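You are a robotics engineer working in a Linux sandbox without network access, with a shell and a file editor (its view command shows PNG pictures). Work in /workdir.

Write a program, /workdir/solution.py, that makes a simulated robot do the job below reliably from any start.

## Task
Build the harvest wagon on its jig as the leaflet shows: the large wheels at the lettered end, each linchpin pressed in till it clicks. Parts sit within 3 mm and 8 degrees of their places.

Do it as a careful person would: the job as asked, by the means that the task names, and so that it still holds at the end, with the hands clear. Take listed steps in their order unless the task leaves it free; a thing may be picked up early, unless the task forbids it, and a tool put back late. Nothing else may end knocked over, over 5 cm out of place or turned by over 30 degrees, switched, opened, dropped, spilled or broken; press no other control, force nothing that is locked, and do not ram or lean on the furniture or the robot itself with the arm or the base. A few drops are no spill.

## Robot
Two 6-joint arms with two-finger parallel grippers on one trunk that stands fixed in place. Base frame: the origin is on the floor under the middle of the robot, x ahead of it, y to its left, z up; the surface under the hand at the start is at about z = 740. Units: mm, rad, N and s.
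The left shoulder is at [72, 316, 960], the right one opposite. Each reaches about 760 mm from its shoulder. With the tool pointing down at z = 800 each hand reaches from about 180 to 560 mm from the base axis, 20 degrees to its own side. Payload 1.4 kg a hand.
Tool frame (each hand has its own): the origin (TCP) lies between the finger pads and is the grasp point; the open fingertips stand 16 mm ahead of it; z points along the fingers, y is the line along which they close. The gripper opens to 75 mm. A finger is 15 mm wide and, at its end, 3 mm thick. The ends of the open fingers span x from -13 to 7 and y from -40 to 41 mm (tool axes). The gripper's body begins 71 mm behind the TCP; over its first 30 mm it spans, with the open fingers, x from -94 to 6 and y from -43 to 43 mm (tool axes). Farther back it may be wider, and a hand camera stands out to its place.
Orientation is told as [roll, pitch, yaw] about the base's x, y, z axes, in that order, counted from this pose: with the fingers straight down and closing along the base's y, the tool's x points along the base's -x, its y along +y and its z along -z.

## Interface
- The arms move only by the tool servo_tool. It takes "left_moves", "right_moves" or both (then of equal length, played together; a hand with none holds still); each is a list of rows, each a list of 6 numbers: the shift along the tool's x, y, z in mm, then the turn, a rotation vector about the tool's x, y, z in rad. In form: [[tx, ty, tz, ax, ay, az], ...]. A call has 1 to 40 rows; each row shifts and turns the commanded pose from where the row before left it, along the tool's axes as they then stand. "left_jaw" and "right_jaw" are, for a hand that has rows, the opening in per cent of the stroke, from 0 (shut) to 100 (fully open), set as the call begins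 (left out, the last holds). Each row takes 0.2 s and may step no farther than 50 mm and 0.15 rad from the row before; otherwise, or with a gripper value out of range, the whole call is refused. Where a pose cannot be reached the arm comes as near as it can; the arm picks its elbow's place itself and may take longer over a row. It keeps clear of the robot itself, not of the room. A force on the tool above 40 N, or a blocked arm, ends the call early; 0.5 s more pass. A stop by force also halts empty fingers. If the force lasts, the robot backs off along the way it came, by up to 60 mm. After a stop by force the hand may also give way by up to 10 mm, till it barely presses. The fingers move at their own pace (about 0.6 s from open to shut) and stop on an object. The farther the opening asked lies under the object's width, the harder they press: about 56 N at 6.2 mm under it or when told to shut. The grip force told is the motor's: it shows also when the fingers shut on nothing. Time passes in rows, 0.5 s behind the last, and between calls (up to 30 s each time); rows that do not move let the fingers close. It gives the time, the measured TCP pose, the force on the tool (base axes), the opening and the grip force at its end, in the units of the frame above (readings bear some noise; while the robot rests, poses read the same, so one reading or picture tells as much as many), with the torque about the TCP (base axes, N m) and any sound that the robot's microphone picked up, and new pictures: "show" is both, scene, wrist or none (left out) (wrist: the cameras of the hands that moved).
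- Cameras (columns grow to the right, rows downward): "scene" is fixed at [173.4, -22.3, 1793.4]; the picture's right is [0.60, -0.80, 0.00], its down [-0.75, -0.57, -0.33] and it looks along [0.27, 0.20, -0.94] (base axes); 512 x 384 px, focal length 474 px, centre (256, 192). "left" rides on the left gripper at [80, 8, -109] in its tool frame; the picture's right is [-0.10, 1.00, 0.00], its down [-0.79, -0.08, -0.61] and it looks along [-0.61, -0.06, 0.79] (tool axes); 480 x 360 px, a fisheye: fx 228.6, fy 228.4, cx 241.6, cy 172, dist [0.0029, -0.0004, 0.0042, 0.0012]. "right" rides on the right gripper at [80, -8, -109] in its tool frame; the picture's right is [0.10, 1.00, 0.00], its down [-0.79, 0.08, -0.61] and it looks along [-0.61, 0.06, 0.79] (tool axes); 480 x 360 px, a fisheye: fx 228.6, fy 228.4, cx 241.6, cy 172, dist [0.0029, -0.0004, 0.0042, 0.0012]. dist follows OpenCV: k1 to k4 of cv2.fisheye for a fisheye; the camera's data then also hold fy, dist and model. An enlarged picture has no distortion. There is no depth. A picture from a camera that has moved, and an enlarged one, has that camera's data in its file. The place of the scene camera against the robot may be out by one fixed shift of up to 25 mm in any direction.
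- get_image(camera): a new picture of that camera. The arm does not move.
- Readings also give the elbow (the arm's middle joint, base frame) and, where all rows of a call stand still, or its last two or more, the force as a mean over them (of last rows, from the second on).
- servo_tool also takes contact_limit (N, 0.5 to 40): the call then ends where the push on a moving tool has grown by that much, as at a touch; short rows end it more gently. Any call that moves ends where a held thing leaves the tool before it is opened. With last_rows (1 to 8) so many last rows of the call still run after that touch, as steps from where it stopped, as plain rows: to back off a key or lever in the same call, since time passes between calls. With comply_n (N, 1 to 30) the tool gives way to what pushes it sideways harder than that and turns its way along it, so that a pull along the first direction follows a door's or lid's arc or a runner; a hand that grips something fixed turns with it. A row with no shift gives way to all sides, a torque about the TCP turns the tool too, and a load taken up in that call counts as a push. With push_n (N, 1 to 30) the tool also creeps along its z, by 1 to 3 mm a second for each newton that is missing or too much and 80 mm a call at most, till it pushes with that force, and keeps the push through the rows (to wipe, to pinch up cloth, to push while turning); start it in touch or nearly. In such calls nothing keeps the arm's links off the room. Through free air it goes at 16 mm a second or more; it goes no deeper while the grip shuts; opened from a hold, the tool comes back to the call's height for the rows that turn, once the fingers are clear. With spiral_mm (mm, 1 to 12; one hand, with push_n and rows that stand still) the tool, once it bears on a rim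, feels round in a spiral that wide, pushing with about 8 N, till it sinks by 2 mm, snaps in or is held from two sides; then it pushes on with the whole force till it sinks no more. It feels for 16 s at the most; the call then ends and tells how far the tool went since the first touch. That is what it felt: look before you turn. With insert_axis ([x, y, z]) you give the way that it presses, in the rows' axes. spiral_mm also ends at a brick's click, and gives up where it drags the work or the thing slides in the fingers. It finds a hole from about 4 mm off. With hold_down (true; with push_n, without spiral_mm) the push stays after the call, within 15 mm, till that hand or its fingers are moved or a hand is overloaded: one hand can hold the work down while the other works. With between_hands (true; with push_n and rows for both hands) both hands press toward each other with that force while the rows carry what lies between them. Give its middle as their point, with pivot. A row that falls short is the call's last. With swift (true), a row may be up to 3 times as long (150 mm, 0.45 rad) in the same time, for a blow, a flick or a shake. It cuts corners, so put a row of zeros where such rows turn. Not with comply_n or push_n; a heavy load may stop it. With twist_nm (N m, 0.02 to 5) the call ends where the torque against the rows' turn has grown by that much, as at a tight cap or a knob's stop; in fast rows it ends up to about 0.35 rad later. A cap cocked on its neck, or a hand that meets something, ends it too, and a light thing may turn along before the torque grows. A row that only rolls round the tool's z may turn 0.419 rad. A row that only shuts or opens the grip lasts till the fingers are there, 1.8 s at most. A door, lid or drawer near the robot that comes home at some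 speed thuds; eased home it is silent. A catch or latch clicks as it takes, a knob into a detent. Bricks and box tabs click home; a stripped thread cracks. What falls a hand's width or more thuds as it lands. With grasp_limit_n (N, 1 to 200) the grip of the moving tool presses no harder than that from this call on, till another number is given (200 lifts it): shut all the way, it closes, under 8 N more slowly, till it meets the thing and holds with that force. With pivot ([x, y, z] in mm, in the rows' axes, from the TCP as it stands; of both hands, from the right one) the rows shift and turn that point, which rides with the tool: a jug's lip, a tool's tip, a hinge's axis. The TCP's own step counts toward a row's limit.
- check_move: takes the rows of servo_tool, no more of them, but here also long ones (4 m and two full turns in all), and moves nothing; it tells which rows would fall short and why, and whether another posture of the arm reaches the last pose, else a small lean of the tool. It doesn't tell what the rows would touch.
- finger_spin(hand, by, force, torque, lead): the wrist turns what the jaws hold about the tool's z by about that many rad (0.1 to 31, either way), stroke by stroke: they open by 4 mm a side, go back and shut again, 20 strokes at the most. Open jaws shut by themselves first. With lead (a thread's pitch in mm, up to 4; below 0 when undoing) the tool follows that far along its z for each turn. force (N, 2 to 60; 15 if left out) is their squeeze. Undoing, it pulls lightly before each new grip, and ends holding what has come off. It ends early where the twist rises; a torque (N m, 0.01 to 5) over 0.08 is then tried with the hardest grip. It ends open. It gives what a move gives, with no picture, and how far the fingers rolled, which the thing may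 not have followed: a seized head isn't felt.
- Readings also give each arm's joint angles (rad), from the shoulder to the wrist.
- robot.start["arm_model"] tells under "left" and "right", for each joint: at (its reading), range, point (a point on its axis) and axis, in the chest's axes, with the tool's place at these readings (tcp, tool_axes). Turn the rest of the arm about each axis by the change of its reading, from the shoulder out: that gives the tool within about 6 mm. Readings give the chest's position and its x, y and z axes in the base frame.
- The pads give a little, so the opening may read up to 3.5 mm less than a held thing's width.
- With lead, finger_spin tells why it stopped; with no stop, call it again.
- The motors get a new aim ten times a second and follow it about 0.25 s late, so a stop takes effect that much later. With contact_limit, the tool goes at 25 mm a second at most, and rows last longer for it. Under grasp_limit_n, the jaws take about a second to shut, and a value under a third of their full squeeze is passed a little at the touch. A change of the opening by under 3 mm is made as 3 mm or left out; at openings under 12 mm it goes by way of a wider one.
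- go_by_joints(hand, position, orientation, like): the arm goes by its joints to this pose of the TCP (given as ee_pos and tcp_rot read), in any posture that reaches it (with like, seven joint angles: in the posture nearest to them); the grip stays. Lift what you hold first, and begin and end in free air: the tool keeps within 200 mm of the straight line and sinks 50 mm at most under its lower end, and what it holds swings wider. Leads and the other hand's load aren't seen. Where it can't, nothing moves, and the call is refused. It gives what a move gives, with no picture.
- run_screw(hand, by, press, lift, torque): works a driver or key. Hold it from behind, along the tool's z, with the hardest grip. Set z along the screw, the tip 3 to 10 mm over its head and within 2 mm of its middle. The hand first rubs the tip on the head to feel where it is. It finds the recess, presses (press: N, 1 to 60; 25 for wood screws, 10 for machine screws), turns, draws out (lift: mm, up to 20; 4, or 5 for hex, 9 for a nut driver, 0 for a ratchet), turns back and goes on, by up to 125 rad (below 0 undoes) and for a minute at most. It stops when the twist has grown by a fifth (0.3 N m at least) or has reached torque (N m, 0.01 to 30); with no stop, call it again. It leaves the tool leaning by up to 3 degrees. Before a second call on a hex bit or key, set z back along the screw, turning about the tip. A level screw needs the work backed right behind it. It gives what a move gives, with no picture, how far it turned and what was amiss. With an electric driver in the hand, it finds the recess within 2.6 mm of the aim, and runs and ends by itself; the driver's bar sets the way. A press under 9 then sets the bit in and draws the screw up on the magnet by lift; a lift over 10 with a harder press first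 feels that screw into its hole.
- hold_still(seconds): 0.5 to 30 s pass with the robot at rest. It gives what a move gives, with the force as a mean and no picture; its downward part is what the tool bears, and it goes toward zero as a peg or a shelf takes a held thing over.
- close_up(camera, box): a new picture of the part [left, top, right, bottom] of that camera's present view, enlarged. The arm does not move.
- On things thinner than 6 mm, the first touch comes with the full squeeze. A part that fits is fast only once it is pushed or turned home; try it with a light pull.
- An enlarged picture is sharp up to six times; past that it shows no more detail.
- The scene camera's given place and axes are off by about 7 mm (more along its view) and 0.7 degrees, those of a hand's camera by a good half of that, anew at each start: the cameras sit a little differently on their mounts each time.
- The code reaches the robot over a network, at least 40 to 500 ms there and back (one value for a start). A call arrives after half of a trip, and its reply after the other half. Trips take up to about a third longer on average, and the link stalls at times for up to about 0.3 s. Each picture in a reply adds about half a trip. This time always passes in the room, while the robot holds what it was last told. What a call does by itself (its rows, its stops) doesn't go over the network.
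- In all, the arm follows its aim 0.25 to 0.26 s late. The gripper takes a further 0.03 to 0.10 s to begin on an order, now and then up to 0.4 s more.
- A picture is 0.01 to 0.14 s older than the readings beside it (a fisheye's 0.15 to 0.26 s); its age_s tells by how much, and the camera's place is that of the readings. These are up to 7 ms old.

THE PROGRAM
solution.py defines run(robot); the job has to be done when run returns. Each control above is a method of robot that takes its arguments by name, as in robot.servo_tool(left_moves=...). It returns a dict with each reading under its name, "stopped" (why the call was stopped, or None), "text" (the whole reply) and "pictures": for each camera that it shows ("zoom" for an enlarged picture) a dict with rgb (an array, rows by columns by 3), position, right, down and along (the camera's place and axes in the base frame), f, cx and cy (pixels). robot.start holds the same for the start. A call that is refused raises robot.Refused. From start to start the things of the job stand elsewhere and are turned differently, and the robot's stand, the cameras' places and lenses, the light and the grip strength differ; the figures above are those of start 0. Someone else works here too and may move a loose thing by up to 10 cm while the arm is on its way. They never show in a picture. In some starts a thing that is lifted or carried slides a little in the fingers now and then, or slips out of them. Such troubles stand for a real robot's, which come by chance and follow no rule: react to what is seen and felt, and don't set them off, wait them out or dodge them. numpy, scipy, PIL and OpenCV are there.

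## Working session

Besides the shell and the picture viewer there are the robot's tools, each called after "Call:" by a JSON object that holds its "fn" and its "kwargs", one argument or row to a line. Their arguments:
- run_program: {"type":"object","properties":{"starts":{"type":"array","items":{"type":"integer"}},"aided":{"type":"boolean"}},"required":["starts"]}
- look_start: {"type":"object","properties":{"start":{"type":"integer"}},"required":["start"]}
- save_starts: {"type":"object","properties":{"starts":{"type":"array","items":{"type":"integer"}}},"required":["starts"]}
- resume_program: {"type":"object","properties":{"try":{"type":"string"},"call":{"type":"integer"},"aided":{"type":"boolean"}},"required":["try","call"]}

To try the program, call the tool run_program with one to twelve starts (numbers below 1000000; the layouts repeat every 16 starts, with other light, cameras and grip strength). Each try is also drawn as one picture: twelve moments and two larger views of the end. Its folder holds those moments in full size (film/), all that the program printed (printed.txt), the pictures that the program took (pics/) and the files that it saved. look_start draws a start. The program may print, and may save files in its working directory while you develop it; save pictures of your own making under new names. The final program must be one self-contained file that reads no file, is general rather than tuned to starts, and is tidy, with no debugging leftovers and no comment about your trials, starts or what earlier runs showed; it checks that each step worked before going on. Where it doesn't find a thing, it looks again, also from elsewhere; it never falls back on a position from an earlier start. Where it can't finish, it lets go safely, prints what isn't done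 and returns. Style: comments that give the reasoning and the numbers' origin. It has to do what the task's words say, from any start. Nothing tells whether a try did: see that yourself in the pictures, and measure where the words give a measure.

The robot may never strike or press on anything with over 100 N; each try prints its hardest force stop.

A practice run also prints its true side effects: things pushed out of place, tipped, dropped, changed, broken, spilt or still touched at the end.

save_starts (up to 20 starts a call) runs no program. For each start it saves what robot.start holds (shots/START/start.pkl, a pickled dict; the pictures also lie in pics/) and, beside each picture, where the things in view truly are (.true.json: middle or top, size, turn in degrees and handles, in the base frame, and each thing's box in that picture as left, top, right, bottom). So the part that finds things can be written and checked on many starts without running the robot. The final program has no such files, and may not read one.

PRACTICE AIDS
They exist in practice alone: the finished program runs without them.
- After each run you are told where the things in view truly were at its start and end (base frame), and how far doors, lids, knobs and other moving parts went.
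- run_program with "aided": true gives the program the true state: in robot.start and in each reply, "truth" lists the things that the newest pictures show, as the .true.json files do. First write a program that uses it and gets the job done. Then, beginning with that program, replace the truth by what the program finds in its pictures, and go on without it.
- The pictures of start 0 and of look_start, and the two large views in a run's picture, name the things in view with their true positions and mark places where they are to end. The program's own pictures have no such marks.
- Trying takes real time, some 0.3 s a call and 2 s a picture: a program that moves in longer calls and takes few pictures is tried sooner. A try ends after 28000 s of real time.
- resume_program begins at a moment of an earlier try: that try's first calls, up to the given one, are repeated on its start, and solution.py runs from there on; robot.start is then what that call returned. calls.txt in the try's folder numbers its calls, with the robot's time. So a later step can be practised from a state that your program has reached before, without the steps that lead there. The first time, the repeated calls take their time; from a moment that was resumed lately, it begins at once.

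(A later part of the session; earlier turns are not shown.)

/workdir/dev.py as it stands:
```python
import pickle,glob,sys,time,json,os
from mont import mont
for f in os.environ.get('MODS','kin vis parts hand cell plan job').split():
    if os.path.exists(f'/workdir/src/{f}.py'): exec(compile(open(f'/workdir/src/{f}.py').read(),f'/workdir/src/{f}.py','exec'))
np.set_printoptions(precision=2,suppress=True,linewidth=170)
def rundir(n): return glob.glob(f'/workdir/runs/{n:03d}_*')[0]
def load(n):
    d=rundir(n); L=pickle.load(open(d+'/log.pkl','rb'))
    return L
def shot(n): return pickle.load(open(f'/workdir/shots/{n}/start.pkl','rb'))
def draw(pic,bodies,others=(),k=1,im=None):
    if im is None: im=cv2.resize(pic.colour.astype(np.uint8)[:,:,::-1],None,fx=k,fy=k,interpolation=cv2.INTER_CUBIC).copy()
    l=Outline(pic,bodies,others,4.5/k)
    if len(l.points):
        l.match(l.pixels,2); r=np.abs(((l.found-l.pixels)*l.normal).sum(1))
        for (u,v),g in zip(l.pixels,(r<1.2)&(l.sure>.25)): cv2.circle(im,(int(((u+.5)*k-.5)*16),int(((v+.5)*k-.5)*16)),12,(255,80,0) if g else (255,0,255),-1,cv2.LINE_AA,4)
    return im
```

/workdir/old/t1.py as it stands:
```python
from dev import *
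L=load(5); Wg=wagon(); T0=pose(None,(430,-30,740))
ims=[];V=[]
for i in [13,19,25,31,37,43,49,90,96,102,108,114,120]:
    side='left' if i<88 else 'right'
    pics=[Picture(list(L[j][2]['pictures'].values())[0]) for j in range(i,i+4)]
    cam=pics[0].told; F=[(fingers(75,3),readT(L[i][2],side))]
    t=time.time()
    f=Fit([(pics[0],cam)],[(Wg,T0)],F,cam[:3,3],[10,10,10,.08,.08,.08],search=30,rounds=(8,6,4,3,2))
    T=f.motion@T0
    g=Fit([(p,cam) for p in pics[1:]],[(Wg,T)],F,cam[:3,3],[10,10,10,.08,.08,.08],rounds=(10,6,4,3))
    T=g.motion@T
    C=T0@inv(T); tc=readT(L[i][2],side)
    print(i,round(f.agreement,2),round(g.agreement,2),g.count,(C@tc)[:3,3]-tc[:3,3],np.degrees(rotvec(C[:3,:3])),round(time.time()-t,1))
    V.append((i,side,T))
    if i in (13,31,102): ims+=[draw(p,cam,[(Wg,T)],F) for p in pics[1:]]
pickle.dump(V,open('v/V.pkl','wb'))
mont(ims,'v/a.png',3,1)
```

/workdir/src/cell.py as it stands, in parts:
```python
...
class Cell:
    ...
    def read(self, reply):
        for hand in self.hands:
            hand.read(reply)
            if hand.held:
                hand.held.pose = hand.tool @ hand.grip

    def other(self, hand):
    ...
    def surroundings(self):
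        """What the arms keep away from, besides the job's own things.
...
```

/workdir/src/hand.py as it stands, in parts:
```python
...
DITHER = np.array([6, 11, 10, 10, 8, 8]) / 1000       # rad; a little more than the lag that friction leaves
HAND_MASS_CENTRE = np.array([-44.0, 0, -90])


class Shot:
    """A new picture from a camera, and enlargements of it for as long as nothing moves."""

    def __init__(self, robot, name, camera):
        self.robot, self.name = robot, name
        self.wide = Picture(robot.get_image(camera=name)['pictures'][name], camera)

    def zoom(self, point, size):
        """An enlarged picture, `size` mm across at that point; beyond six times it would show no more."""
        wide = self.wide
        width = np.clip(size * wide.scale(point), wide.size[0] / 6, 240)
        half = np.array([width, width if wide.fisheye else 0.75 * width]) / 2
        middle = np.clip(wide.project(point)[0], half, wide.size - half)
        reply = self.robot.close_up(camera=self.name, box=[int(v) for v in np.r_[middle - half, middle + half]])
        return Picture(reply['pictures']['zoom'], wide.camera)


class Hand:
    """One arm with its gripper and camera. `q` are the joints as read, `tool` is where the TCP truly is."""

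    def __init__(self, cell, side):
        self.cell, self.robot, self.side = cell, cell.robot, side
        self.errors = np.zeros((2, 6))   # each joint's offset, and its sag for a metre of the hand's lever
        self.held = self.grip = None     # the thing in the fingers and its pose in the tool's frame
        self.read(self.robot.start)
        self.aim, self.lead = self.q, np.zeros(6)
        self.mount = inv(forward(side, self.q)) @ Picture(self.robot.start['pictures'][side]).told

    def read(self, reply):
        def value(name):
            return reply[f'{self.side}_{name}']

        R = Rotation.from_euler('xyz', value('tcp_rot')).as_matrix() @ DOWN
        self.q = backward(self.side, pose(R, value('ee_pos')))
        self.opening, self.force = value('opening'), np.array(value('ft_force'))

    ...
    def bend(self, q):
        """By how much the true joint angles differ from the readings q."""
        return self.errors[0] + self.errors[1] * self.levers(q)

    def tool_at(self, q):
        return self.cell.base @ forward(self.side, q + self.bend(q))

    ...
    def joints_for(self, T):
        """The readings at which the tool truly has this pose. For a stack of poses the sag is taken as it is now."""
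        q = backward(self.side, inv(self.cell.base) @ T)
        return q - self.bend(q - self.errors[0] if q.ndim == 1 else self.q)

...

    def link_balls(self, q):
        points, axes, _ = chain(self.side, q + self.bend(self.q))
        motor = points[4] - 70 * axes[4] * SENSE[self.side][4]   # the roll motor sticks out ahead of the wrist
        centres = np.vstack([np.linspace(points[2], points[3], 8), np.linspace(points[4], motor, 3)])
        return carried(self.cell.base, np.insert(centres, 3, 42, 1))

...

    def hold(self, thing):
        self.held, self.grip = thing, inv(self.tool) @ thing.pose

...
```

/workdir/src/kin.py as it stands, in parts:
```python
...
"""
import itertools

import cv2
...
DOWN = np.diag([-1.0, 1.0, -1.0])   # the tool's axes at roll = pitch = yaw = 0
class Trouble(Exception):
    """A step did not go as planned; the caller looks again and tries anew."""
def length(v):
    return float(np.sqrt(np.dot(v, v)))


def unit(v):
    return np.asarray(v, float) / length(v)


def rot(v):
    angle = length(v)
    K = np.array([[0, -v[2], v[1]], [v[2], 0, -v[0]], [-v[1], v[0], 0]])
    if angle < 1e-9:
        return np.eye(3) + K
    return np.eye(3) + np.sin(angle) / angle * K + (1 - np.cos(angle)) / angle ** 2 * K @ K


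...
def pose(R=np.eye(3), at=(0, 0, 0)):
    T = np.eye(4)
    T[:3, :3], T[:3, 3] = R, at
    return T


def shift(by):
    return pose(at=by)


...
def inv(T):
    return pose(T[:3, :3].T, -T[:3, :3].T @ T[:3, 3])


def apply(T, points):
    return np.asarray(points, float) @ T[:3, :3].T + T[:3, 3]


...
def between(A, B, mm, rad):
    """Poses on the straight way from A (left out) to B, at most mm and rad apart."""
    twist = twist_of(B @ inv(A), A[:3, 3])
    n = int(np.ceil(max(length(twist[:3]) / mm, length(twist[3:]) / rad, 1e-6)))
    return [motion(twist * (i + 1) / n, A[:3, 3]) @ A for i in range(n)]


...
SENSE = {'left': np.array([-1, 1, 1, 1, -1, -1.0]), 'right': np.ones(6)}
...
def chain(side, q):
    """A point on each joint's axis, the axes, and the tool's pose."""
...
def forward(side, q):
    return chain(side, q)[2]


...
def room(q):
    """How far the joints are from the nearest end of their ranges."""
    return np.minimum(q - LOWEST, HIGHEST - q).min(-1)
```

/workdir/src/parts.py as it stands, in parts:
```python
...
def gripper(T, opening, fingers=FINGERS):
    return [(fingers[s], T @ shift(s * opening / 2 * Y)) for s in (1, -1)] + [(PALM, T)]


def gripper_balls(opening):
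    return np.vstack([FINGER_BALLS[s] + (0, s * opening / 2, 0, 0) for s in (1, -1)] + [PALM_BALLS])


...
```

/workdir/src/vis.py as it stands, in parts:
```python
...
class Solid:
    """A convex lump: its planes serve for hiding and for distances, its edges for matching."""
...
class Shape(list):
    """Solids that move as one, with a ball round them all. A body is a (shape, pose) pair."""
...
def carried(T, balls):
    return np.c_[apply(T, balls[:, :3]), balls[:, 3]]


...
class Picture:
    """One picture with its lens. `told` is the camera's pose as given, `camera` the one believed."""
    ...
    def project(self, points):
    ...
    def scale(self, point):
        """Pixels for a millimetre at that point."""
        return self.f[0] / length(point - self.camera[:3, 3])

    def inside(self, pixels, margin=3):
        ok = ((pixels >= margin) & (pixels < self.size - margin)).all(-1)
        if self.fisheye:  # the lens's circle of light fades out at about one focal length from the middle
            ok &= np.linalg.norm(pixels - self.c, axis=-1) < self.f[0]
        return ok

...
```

```bash
cd /workdir; ls runs runs/*/ | head -80; ls v; cat t1.py; cat truth.py; cat exp_head.py; cat lm.py mont.py
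```

```text
runs:
002_start0
003_start6
004_start6
005_start6
006_start6
007_start6
008_start6

runs/002_start0/:
calls.txt
film
film.png
pics
printed.txt
solution.py

runs/003_start6/:
calls.txt
film
film.png
log.pkl
pics
printed.txt
solution.py

runs/004_start6/:
calls.txt
film
film.png
log.pkl
pics
printed.txt
solution.py

runs/005_start6/:
calls.txt
film
film.png
log.pkl
pics
printed.txt
solution.py

runs/006_start6/:
calls.txt
film
film.png
log.pkl
pics
printed.txt
solution.py

runs/007_start6/:
calls.txt
film
film.png
log.pkl
pics
printed.txt
solution.py

runs/008_start6/:
calls.txt
film
film.png
log.pkl
pics
printed.txt
solution.py
V.pkl
a.png
b.png
c.png
layouts.pkl
wag.pkl
from dev import *
from truth import truth
class R:
    def __init__(s,n): s.start=shot(n)
class S:
    def __init__(s,p): s.wide=p
    def zoom(s,*a): return s.wide
ims=[]; out={}
for n in range(16):
    t=time.time(); c=Cell(R(n)); p=Picture(c.robot.start['pictures']['scene']); c.find_wagon(p)
    if c.wagon is None: print(n,'no wagon'); continue
    f=c.sight_wagon(p,(10,10,15,.01,.01,.01),3); c.survey(S(p)); c.find_leaflet(p)
    print(n,c.wagon[:2,3],np.degrees(rotvec(c.wagon[:3,:3]))[2].round(1),f and (round(f.agreement,2),f.count),{k.name:len(c.all_of(k)) for k in c.missing()},c.leaflet is not None and c.leaflet[0].corners.min(0),round(time.time()-t,1))
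    ims.append(draw(p,c.bodies(),k=1.5))
    out[n]=(c.wagon,[(t.kind.name,t.pose) for t in c.things],c.leaflet[0].corners if c.leaflet else None)
pickle.dump(out,open('v/layouts.pkl','wb'))
mont([ims[i] for i in (0,2,4,6,8,10)],'v/a.png',3,.8)
import json,glob,numpy as np
def truth(n):
    out={}; 
    for f in sorted(glob.glob(f'/workdir/shots/{n}/pics/*.true.json')):
        d=json.load(open(f))
        for k,v in d.items():
            if isinstance(v,list):
                for x in v:
                    if isinstance(x,dict) and 'name' in x and ('centre' in x or 'top' in x):
                        out[(x['name'],tuple(x.get('centre',x.get('top'))))]=x
    return list(out.values())

import pickle, time
class Rec:
    def __init__(s, robot):
        s.r = robot; s.log = [('start', {}, robot.start)]; s.start = robot.start; s.Refused = robot.Refused; s.last = robot.start
    def __getattr__(s, n):
        f = getattr(s.r, n)
        def g(**k):
            o = f(**k); s.log.append((n, k, o))
            if 'left_ee_pos' in o: s.last = o
            return o
        return g
    def save(s):
        pickle.dump(s.log, open('log.pkl', 'wb'))
def readT(o, side):
    return pose(Rotation.from_euler('xyz', o[side + '_tcp_rot']).as_matrix() @ DOWN, o[side + '_ee_pos'])
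def rows_to(A, B, mm=30, rad=0.1):
    d = B[:3, 3] - A[:3, 3]; w = rotvec(A[:3, :3].T @ B[:3, :3])
    n = int(max(1, np.ceil(np.linalg.norm(d) / mm), np.ceil(np.linalg.norm(w) / rad)))
    return [[float(v) for v in np.r_[(A[:3, :3] @ rot(w * i / n)).T @ d / n, w / n]] for i in range(n)]
def ori(yaw=0, tilt=0, roll=0):
    return rot(Z * np.radians(yaw)) @ rot(-Y * np.radians(tilt)) @ rot(X * np.radians(roll)) @ DOWN
np.set_printoptions(precision=2, suppress=True, linewidth=150)
def proj(c, P):
    d = np.atleast_2d(P) - c['position']; x = d @ c['right']; y = d @ c['down']; z = d @ c['along']
    if c.get('model') == 'fisheye':
        r = np.hypot(x, y) + 1e-9; t = np.arctan2(r, z); k = c['dist']
        td = t * (1 + k[0] * t**2 + k[1] * t**4 + k[2] * t**6 + k[3] * t**8)
        return np.c_[c['cx'] + c['f'] * td * x / r, c['cy'] + c['fy'] * td * y / r]
    return np.c_[c['cx'] + c['f'] * x / z, c['cy'] + c['f'] * y / z]
def zbox(c, P, w):
    u, v = proj(c, P)[0]; H_, W_ = c['rgb'].shape[:2]; h = w * 0.75 if W_ == 512 else w
    u = np.clip(u, w / 2, W_ - w / 2); v = np.clip(v, h / 2, H_ - h / 2)
    return [int(u - w / 2), int(v - h / 2), int(u + w / 2), int(v + h / 2)]
class Mover:
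    def __init__(s, R):
        s.R = R; s.cmd = {k: readT(R.start, k) for k in ('left', 'right')}
    def go(s, side, T, mm=30, rad=0.1, quiet=False, hold=0, **k):
        o = s.R.servo_tool(**{side + '_moves': rows_to(s.cmd[side], T, mm, rad) + [[0.0] * 6] * hold}, **k); s.cmd[side] = T
        M = readT(o, side)
        if not quiet: print(len(s.R.log) - 1, side, T[:3, 3], 'err', M[:3, 3] - T[:3, 3], np.degrees(rotvec(M[:3, :3] @ T[:3, :3].T)), o['stopped'], o['clock'], o[side + '_ft_force'], o[side + '_opening'])
        return o
    def goj(s, side, T, **k):
        a = ik(side, s.cmd[side]); b = ik(side, T)
        n = int(np.ceil(max(np.abs(b - a).max() / 0.08, np.linalg.norm(T[:3, 3] - s.cmd[side][:3, 3]) / 30, 1)))
        rows = []; A = s.cmd[side]
        for i in range(1, n + 1):
            B = fk(side, a + (b - a) * i / n); rows += rows_to(A, B, 49, 0.149); A = B
        while rows:
            o = s.R.servo_tool(**{side + '_moves': rows[:40]}); rows = rows[40:]
            if o['stopped'] or 'out of reach' in o['text']: raise RuntimeError(o['text'])
        s.cmd[side] = T
        return o
import sys,pickle,cv2,glob
from mont import mont
run=glob.glob(f'runs/{int(sys.argv[1]):03d}_*')[0]
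L=pickle.load(open(run+'/log.pkl','rb'))
ims=[]
for a in sys.argv[5:]:
    r=range(int(a.split('-')[0]),int(a.split('-')[-1])+1)
    for i in r:
        if i<len(L):
          for k,p in L[i][2].get('pictures',{}).items():
            im=p['rgb'][:,:,::-1].copy(); cv2.putText(im,f'{i} {k}',(3,14),0,0.5,(255,0,255),1); ims.append(im)
mont(ims,sys.argv[2],int(sys.argv[3]),float(sys.argv[4]))
import sys, cv2, numpy as np
def mont(files, out, cols=2, scale=1.0, label=True):
    ims=[cv2.imread(f) if isinstance(f,str) else f for f in files]
    ims=[cv2.resize(i,None,fx=scale,fy=scale,interpolation=cv2.INTER_CUBIC if scale>1 else cv2.INTER_AREA) if scale!=1 else i.copy() for i in ims]
    h=max(i.shape[0] for i in ims); w=max(i.shape[1] for i in ims)
    rows=(len(ims)+cols-1)//cols
    M=np.zeros((rows*h,cols*w,3),np.uint8)
    for k,i in enumerate(ims):
        if label and isinstance(files[k],str):
            cv2.putText(i,'/'.join(files[k].split('/')[-3:]).replace('/pics','').replace('.png',''),(3,12),0,0.4,(0,255,255),1)
        M[(k//cols)*h:(k//cols)*h+i.shape[0],(k%cols)*w:(k%cols)*w+i.shape[1]]=i
    cv2.imwrite(out,M)
if __name__=='__main__':
    mont(sys.argv[4:],sys.argv[1],int(sys.argv[2]),float(sys.argv[3]))
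```

View /workdir/start0/pics/000_scene.png

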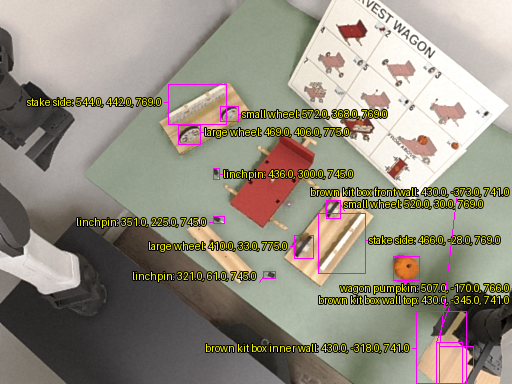

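View /workdir/v/a.png

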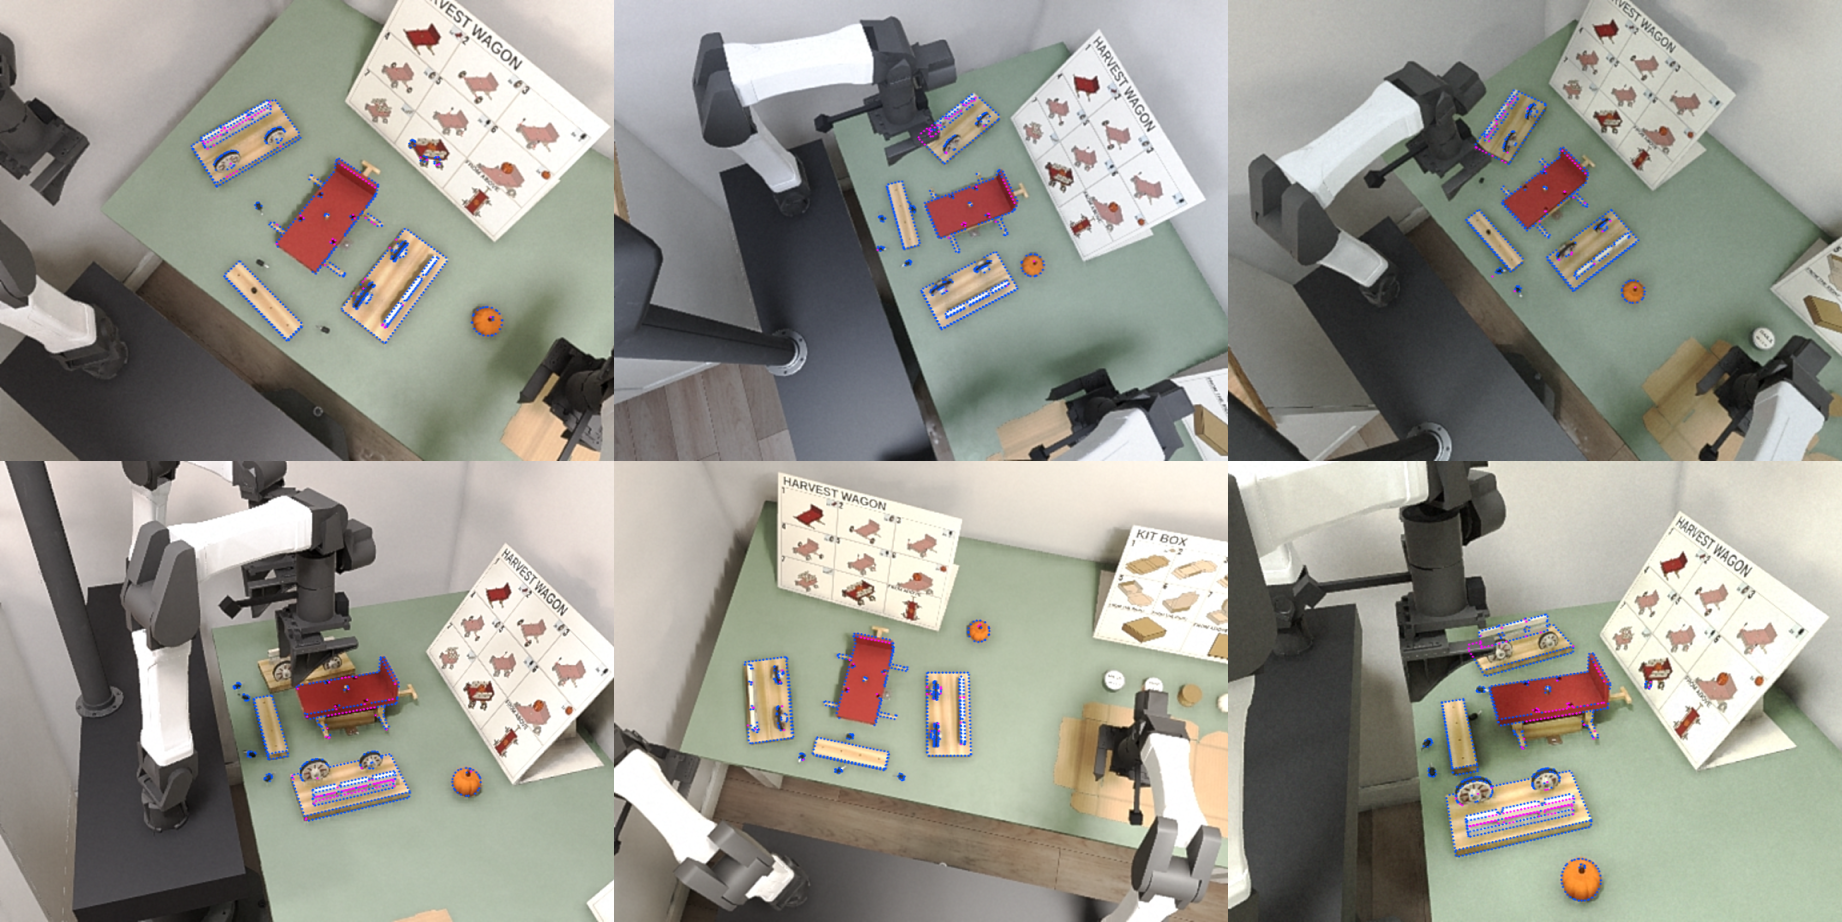

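```bash
cd /workdir; cat runs/008_start6/calls.txt | head -20; cat runs/008_start6/printed.txt | head -20; ls runs/008_start6/pics | head; python3 - <<'E'
from dev import *
L=load(8)
for i in (1,2,3): print(L[i][0],{k:v for k,v in L[i][2].items() if k!='pictures'})
for n in range(16):
    s=shot(n); print(n,s['left_ee_pos'],s['right_ee_pos'],s['left_opening'],s['right_opening'],s['pictures']['scene']['position'],s['chest position'] if 'chest position' in s else None)
E
```

```text
1 4.2 s servo_tool
2 5.0 s servo_tool
3 5.9 s servo_tool
4 6.7 s servo_tool
5 7.5 s servo_tool
6 8.4 s servo_tool
7 9.2 s servo_tool
8 10.0 s servo_tool
9 13.8 s servo_tool
10 17.7 s servo_tool
11 21.5 s servo_tool
12 25.3 s servo_tool
13 29.2 s servo_tool
14 33.0 s servo_tool
15 36.8 s servo_tool
16 42.7 s servo_tool
17 48.5 s servo_tool
18 54.3 s servo_tool
19 60.1 s servo_tool
20 66.0 s servo_tool
plain mean [-0.07  1.72  0.    7.06 -2.58  1.49] sd [1.09 0.59 1.22 2.4  4.15 1.51]
dither2 mean [-1.09  0.69 -0.37  1.38  2.1  -1.28] sd [0.22 0.44 0.77 0.74 1.99 1.71]
dither4 mean [-0.34  0.86 -0.43  0.82  1.93 -2.45] sd [0.4  0.34 0.67 1.08 1.76 1.65]
small2 mean [-0.3   1.14 -0.31  0.31  3.1  -3.1 ] sd [0.29 0.26 0.46 0.77 1.36 1.57]
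above mean [-0.73  0.72  1.86  1.25  3.48 -3.93] sd [0.87 1.   1.36 1.58 3.63 1.5 ]
above slow mean [-1.55  2.24  0.61  1.94  4.85 -2.94] sd [0.54 0.73 1.17 1.69 3.08 1.35]
[4.   2.97 0.91 0.92 0.88 0.34]
[2.55 3.53 1.4  1.54 1.34 1.5 ]
[3.55 2.08 1.36 1.5  0.71 0.64]
[5.81 2.13 2.11 2.02 0.94 1.36]
[4.62 1.7  1.22 1.4  0.74 0.49]
[5.41 1.63 1.85 1.72 0.59 0.59]
[5.23 0.95 1.28 1.31 0.92 1.09]
feedback mean [-0.03  0.24  0.22  1.23  3.79 -3.7 ] sd [0.39 0.32 0.74 1.06 1.95 0.92]
plain mean [-2.55  1.79 -2.43  1.36  1.16 -9.34] sd [0.98 0.62 2.18 1.91 3.93 2.15]
dither2 mean [-1.43  2.64 -1.15  1.66  1.66 -3.68] sd [0.63 0.63 1.07 1.2  2.3  0.71]
dither4 mean [-1.71  2.55 -1.82  1.85  1.89 -2.3 ] sd [0.45 0.54 0.77 1.18 3.01 1.9 ]
small2 mean [-0.65  1.67 -0.67  2.97 -0.5  -5.03] sd [0.62 0.53 1.53 1.46 3.22 1.63]
above mean [-0.29  1.97  3.29  3.49 -6.02 -3.14] sd [0.75 1.48 2.6  1.69 4.56 2.56]
above slow mean [ 1.39  1.    2.94  3.51 -3.74 -5.22] sd [0.95 0.55 1.74 1.73 3.86 1.37]
000_left.json
000_left.png
000_right.json
000_right.png
000_scene.json
000_scene.png
212_right.json
212_right.png
213_left.json
213_left.png
servo_tool {'stopped': None, 'text': "clock: 4.2\nleft_ee_pos: [399.4, 150.4, 902.3]\nleft_tcp_rot: [0.007, -0.173, -1.045]\nleft_ft_force: [-1.8, -0.6, 0.9]\nleft_wrist_torque: [0.04, 0.05, 0.05]\nleft_opening: 75.2\nleft_finger_force: 0.1\nleft_joint angles: [0.44, 0.41, 0.0, 1.621, 0.963, 1.478, -0.597]\nleft_elbow: [173.1, 247.1, 1201.9]\nright_ee_pos: [283.5, -176.3, 1027.8]\nright_tcp_rot: [0.011, -0.004, -0.002]\nright_ft_force: [-1.3, 0.3, 0.4]\nright_wrist_torque: [-0.01, 0.01, -0.02]\nright_opening: 75.2\nright_finger_force: 0.2\nright_joint angles: [0.428, 0.094, 0.0, 1.536, 1.504, 1.562, 0.428]\nright_elbow: [101.0, -281.4, 1222.9]\nleft joints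 allow a turn about the tool's z of: [1.396, -2.793]\nchest position: [-0.0, -0.2, 960.0]\nchest axes: [[1.0, 0.0, 0.0], [0.0, 1.0, 0.0], [0.0, 0.0, 1.0]]", 'clock': 4.2, 'left_ee_pos': [399.4, 150.4, 902.3], 'left_tcp_rot': [0.007, -0.173, -1.045], 'left_ft_force': [-1.8, -0.6, 0.9], 'left_wrist_torque': [0.04, 0.05, 0.05], 'left_opening': 75.2, 'left_finger_force': 0.1, 'left_joint angles': [0.44, 0.41, 0.0, 1.621, 0.963, 1.478, -0.597], 'left_elbow': [173.1, 247.1, 1201.9], 'right_ee_pos': [283.5, -176.3, 1027.8], 'right_tcp_rot': [0.011, -0.004, -0.002], 'right_ft_force': [-1.3, 0.3, 0.4], 'right_wrist_torque': [-0.01, 0.01, -0.02], 'right_opening': 75.2, 'right_finger_force': 0.2, 'right_joint angles': [0.428, 0.094, 0.0, 1.536, 1.504, 1.562, 0.428], 'right_elbow': [101.0, -281.4, 1222.9], "left joints allow a turn about the tool's z of": [1.396, -2.793], 'chest position': [-0.0, -0.2, 960.0], 'chest axes': [[1.0, 0.0, 0.0], [0.0, 1.0, 0.0], [0.0, 0.0, 1.0]]}
servo_tool {'stopped': None, 'text': "clock: 5.0\nleft_ee_pos: [399.5, 154.2, 898.8]\nleft_tcp_rot: [0.007, -0.171, -1.044]\nleft_ft_force: [-1.2, -0.6, 1.2]\nleft_wrist_torque: [0.06, 0.06, 0.06]\nleft_opening: 75.2\nleft_finger_force: 0.1\nleft_joint angles: [0.431, 0.41, 0.0, 1.637, 0.951, 1.478, -0.606]\nleft_elbow: [174.3, 248.3, 1202.0]\nright_ee_pos: [283.5, -176.3, 1027.8]\nright_tcp_rot: [0.011, -0.004, -0.002]\nright_ft_force: [-1.0, 0.0, 0.5]\nright_wrist_torque: [-0.03, 0.03, -0.01]\nright_opening: 75.2\nright_finger_force: 0.1\nright_joint angles: [0.428, 0.094, 0.0, 1.536, 1.504, 1.562, 0.428]\nright_elbow: [101.0, -281.4, 1222.9]\nleft joints allow a turn about the tool's z of: [1.396, -2.793]\nchest position: [-0.0, -0.2, 960.0]\nchest axes: [[1.0, 0.0, 0.0], [0.0, 1.0, 0.0], [0.0, 0.0, 1.0]]",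 'clock': 5.0, 'left_ee_pos': [399.5, 154.2, 898.8], 'left_tcp_rot': [0.007, -0.171, -1.044], 'left_ft_force': [-1.2, -0.6, 1.2], 'left_wrist_torque': [0.06, 0.06, 0.06], 'left_opening': 75.2, 'left_finger_force': 0.1, 'left_joint angles': [0.431, 0.41, 0.0, 1.637, 0.951, 1.478, -0.606], 'left_elbow': [174.3, 248.3, 1202.0], 'right_ee_pos': [283.5, -176.3, 1027.8], 'right_tcp_rot': [0.011, -0.004, -0.002], 'right_ft_force': [-1.0, 0.0, 0.5], 'right_wrist_torque': [-0.03, 0.03, -0.01], 'right_opening': 75.2, 'right_finger_force': 0.1, 'right_joint angles': [0.428, 0.094, 0.0, 1.536, 1.504, 1.562, 0.428], 'right_elbow': [101.0, -281.4, 1222.9], "left joints allow a turn about the tool's z of": [1.396, -2.793], 'chest position': [-0.0, -0.2, 960.0], 'chest axes': [[1.0, 0.0, 0.0], [0.0, 1.0, 0.0], [0.0, 0.0, 1.0]]}
servo_tool {'stopped': None, 'text': "clock: 5.9\nleft_ee_pos: [403.7, 150.3, 899.9]\nleft_tcp_rot: [0.009, -0.173, -1.047]\nleft_ft_force: [-4.2, 2.2, -0.8]\nleft_wrist_torque: [-0.01, -0.11, 0.01]\nleft_opening: 75.2\nleft_finger_force: 0.1\nleft_joint angles: [0.436, 0.426, 0.0, 1.609, 0.96, 1.478, -0.604]\nleft_elbow: [177.0, 245.1, 1200.0]\nright_ee_pos: [283.5, -176.3, 1027.8]\nright_tcp_rot: [0.011, -0.004, -0.002]\nright_ft_force: [0.4, 0.3, 0.4]\nright_wrist_torque: [0.02, 0.0, 0.04]\nright_opening: 75.2\nright_finger_force: 0.0\nright_joint angles: [0.428, 0.094, 0.0, 1.536, 1.504, 1.562, 0.428]\nright_elbow: [101.0, -281.4, 1222.9]\nleft joints allow a turn about the tool's z of: [1.396, -2.793]\nchest position: [-0.0, -0.2, 960.0]\nchest axes: [[1.0, 0.0, 0.0], [0.0, 1.0, 0.0], [0.0, 0.0, 1.0]]", 'clock': 5.9, 'left_ee_pos': [403.7, 150.3, 899.9], 'left_tcp_rot': [0.009, -0.173, -1.047], 'left_ft_force': [-4.2, 2.2, -0.8], 'left_wrist_torque': [-0.01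, -0.11, 0.01], 'left_opening': 75.2, 'left_finger_force': 0.1, 'left_joint angles': [0.436, 0.426, 0.0, 1.609, 0.96, 1.478, -0.604], 'left_elbow': [177.0, 245.1, 1200.0], 'right_ee_pos': [283.5, -176.3, 1027.8], 'right_tcp_rot': [0.011, -0.004, -0.002], 'right_ft_force': [0.4, 0.3, 0.4], 'right_wrist_torque': [0.02, 0.0, 0.04], 'right_opening': 75.2, 'right_finger_force': 0.0, 'right_joint angles': [0.428, 0.094, 0.0, 1.536, 1.504, 1.562, 0.428], 'right_elbow': [101.0, -281.4, 1222.9], "left joints allow a turn about the tool's z of": [1.396, -2.793], 'chest position': [-0.0, -0.2, 960.0], 'chest axes': [[1.0, 0.0, 0.0], [0.0, 1.0, 0.0], [0.0, 0.0, 1.0]]}
0 [191.8, 525.4, 1006.8] [395.1, -297.9, 884.2] 75.0 75.0 [ 173.4  -22.3 1793.4] [0.1, 0.0, 960.2]
1 [272.9, 350.5, 1006.9] [312.8, -367.3, 1003.9] 74.9 74.9 [ 275.1   58.1 1814.2] [0.0, -0.1, 959.8]
2 [273.2, 285.4, 1006.8] [399.3, -302.8, 883.7] 75.0 75.0 [ 195.3 -144.  1767.3] [-0.1, -0.0, 960.0]
3 [169.7, 533.3, 1008.4] [398.2, -300.5, 883.4] 75.1 75.1 [ 258.3 -198.3 1768.6] [-0.0, -0.1, 959.8]
4 [272.0, 347.1, 1006.9] [397.9, -298.0, 883.7] 75.1 75.1 [ 175.6  -57.7 1782.7] [0.0, -0.0, 959.9]
5 [256.3, 299.9, 1006.8] [307.6, -380.2, 1004.6] 74.9 74.9 [ 304.7  -36.2 1839.9] [-0.0, 0.0, 960.0]
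6 [268.3, 57.3, 1007.3] [283.4, -176.3, 1027.8] 75.2 75.2 [ 127.8 -976.2 1670.8] [-0.0, -0.2, 960.0]
7 [225.3, 324.8, 1006.9] [398.9, -301.4, 883.0] 75.0 75.0 [ 179.7 -222.  1824.1] [0.3, -0.1, 959.9]
8 [156.5, 540.2, 1007.1] [398.0, -298.0, 883.9] 75.0 75.0 [  89.9   62.4 2176. ] [0.0, 0.1, 959.9]
9 [234.8, 493.1, 1006.7] [285.8, -427.2, 1005.2] 75.0 75.0 [ 168.4   34.6 1825.4] [0.2, -0.0, 960.1]
10 [288.9, 270.3, 1007.1] [270.7, -31.7, 1007.1] 75.0 75.0 [ 276.4 -559.3 1393.6] [-0.1, -0.0, 960.1]
11 [312.7, 241.4, 1007.1] [399.2, -297.9, 883.7] 74.9 74.9 [ 247.9 -430.8 1623.9] [-0.3, -0.1, 960.0]
12 [306.0, 130.6, 1007.9] [259.5, -87.1, 1007.0] 74.9 74.9 [ 217.6 -624.5 1488.7] [-0.1, 0.0, 959.9]
13 [325.6, 223.7, 1007.4] [288.1, -419.0, 1003.8] 75.0 75.0 [ 198.4 -287.8 1808.9] [-0.0, -0.2, 960.1]
14 [196.1, 523.8, 1006.7] [303.0, -387.2, 1004.7] 75.2 75.2 [  42.   -62.1 2176.1] [0.0, 0.3, 960.2]
15 [316.4, 433.4, 1007.7] [398.8, -297.6, 883.4] 74.9 74.9 [ 191.7   76.4 1793.9] [0.3, -0.3, 960.0]
```

```bash
cd /workdir; python3 - <<'E'
import re
s=open('src/hand.py').read()
a=s.index('class Shot:'); b=s.index('class Hand:')
s=s[:a]+'''class Eye:
    """A camera where it stands now. Its pictures hold for as long as nothing moves."""

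    def __init__(self, robot, name, camera):
        self.robot, self.name = robot, name
        self.lens = Picture(robot.start['pictures'][name], camera)

    def sees(self, point):
        return self.lens.inside(self.lens.project(point), 10)[0]

    def wide(self):
        return Picture(self.robot.get_image(camera=self.name)['pictures'][self.name], self.lens.camera)

    def zoom(self, point, size):
        """An enlarged picture, `size` mm across at that point; beyond six times it would show no more."""
        lens = self.lens
        width = np.clip(size * lens.scale(point), lens.size[0] / 6, 240)
        half = np.array([width, width if lens.fisheye else 0.75 * width]) / 2
        middle = np.clip(lens.project(point)[0], half, lens.size - half)
        reply = self.robot.close_up(camera=self.name, box=[int(v) for v in np.r_[middle - half, middle + half]])
        return Picture(reply['pictures']['zoom'], lens.camera)


'''+s[b:]
s=s.replace('''        self.held = self.grip = None ''','''        self.trim = np.eye(4)            # what the last look added to that; it holds near where it was taken
        self.held = self.grip = None ''')
s=s.replace("return self.cell.base @ forward(self.side, q + self.bend(q))","return self.trim @ self.cell.base @ forward(self.side, q + self.bend(q))")
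s=s.replace("inv(self.cell.base) @ T)\n        return q -","inv(self.trim @ self.cell.base) @ T)\n        return q -")
a=s.index('    def link_balls'); b=s.index('    def hold(')
s=s[:a]+'''    def links(self, q):
        """The ends of the upper arm, of the forearm and of the roll motor, which sticks out ahead of the wrist."""
        points, axes, _ = chain(self.side, q + self.bend(self.q))
        motor = points[4] - 70 * axes[4] * SENSE[self.side][4]
        return apply(self.cell.base, [points[1:3], points[2:4], [points[4], motor]])

    def balls(self, q, opening):
        """The gripper and the links beyond the elbow, as the planner tests them against the room."""
        centres = np.vstack([np.linspace(*ends, n) for ends, n in zip(self.links(q)[1:], (8, 3))])
        return np.vstack([carried(self.tool_at(q), gripper_balls(opening)), np.insert(centres, 3, LINK_RADIUS, 1)])

    def bodies(self, q=None):
        q = self.q if q is None else q
        links = Shape([Solid((ends[:, None] + LINK_RADIUS * KNOB).reshape(-1, 3)) for ends in self.links(q)])
        return gripper(self.tool_at(q), self.opening) + [(links, np.eye(4))]

    def eye(self):
        return Eye(self.robot, self.side, self.tool @ self.mount)

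    def correct(self, by):
        """Takes in that the hand truly lies this motion away from where it was believed to be."""
        self.trim = by @ self.trim
        self.carry()

    def carry(self):
        if self.held:
            self.held.pose = self.tool @ self.grip

'''+s[b:]
s=s.replace("HAND_MASS_CENTRE = np.array([-44.0, 0, -90])\n","""HAND_MASS_CENTRE = np.array([-44.0, 0, -90])
LINK_RADIUS = 42.0
KNOB = np.array([1.15 * unit(v) for v in itertools.product((-1, 0, 1), repeat=3) if any(v)])   # holds a unit ball
""")
open('src/hand.py','w').write(s)

s=open('src/cell.py').read()
s=s.replace('''            hand.read(reply)
            if hand.held:
                hand.held.pose = hand.tool @ hand.grip
''','''            hand.read(reply)
            hand.carry()
''')
open('src/cell.py','w').write(s)
E
cat > src/plan.py <<'E'


# ---------------------------------------------------------------------------------------------------- planning

MARGIN = 18.0     # kept on long ways, where the arm trails and is known to a few millimetres only
STAND_OFF = 45.0  # a hand comes in and backs out by this much along its fingers
LIFT = 40.0
GAZE = unit((-0.29, 0, 0.96))   # from the camera, in the tool's axes: near the picture's middle, clear of the fingers


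def strain(hand, T):
    """How awkward each of a stack of tool poses is for the arm; infinite where it can't take them."""
    spare = room(hand.joints_for(T))
    return np.where(spare > 0.06, 0.1 / np.maximum(spare, 0.06) + 1.5 * (1 + T[..., 2, 2]), np.inf)


def cheapest(cost, most):
    """The indices of the finite costs, in rising order."""
    order = np.argsort(cost, axis=None)[:most]
    return [np.unravel_index(i, cost.shape) for i in order if np.isfinite(cost.flat[i])]


def attitudes(most_lean):
    """Tool orientations all round, the fingers leaning up to that many degrees from straight down."""
    leans = [rot(np.radians((a, b, 0))) for a, b in itertools.product(range(-90, 91, 15), repeat=2)
             if np.hypot(a, b) <= most_lean]
    return np.array([pose(R @ rot(Z * np.radians(yaw)) @ DOWN) for R in leans for yaw in range(0, 360, 20)])


class Space:
    """What one hand has to keep clear of, with the other arm where it is now."""

    def __init__(self, cell, hand, *without):
        other = cell.other(hand)
        self.hand = hand
        self.bodies = cell.bodies(hand.held, *without) + cell.surroundings() + other.bodies()

    def clearance(self, q, opening, loaded=False):
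        balls = self.hand.balls(q, opening)
        if loaded and self.hand.held:
            balls = np.vstack([balls, carried(self.hand.tool_at(q) @ self.hand.grip, self.hand.held.kind.balls)])
        return gap(balls, self.bodies)

    def allows(self, poses, opening, margin=2.0):
        """Whether the hand can go straight through these poses. The first is the tightest and is tried first."""
        way = poses[:1]
        for T in poses[1:]:
            way += between(way[-1], T, 14, 0.2)
        joints = (self.hand.joints_for(T) for T in way)
        return all(room(q) > 0.02 and self.clearance(q, opening) > margin for q in joints)

    def route(self, goal, opening):
        """Joint readings that lead to `goal` by straight ways in joint space, round all that is in the way."""
        hand = self.hand
        ends = [hand.q, goal]
        tips = [hand.tool_at(q) for q in ends]
        tight = [self.clearance(q, opening, True) for q in ends]

        @functools.cache
        def passable(i, j):
            a, b = nodes[i], nodes[j]
            for q in np.linspace(a, b, int(np.abs(b - a) @ (500, 500, 450, 250, 180, 100) / 25) + 3)[1:]:
                # An end may lie nearer to something than the margin; from there the way has to draw off.
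                at = hand.tool_at(q)[:3, 3]
                need = min([MARGIN] + [c - 2 + length(at - T[:3, 3]) / 8 for c, T in zip(tight, tips)])
                if self.clearance(q, opening, True) < need:
                    return False
            return True

        random = np.random.default_rng(0)
        vias = [hand.joints_for(shift(way) @ T) for T in tips
                for way in (50 * Z, 110 * Z, 170 * Z, -60 * T[:3, 2], 100 * Z - 70 * X)]
        vias += [ends[0] + (goal - ends[0]) * random.random() + random.normal((0, -0.3, 0, 0, 0, 0), 0.35)
                 for _ in range(50)]
        nodes = ends + [q for q in vias if room(q) > 0]
        far = cdist(*2 * [np.array(nodes) * (1, 1, 1, 0.5, 0.5, 0.3)]) + 0.15
        inner = range(2, len(nodes))
        ways = [(0, *via, 1) for n in range(3) for via in itertools.permutations(inner, n)]
        for way in sorted(ways, key=lambda way: far[way[:-1], way[1:]].sum()):
            if all(passable(*leg) for leg in zip(way, way[1:])):
                return [nodes[i] for i in way[1:]]
        raise Trouble(f'the {hand.side} arm finds no free way')


def viewpoints(cell, hand, target, distances, margin):
    """Tool poses from which the hand's camera looks at `target`, the easiest first."""
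    space = Space(cell, hand)
    poses = np.concatenate([shift(target) @ attitudes(45) @ shift(-hand.mount[:3, 3] - d * GAZE) for d in distances])
    cost = strain(hand, poses)
    return (poses[i] for i in cheapest(cost, 600) if space.allows([poses[i]], 75, margin))
E
python3 - <<'E'
s=open('/workdir/src/kin.py').read()
s=s.replace("import itertools\n","import functools\nimport itertools\n")
open('/workdir/src/kin.py','w').write(s)
E
python3 --version
```

```text
Python 3.13.15
```

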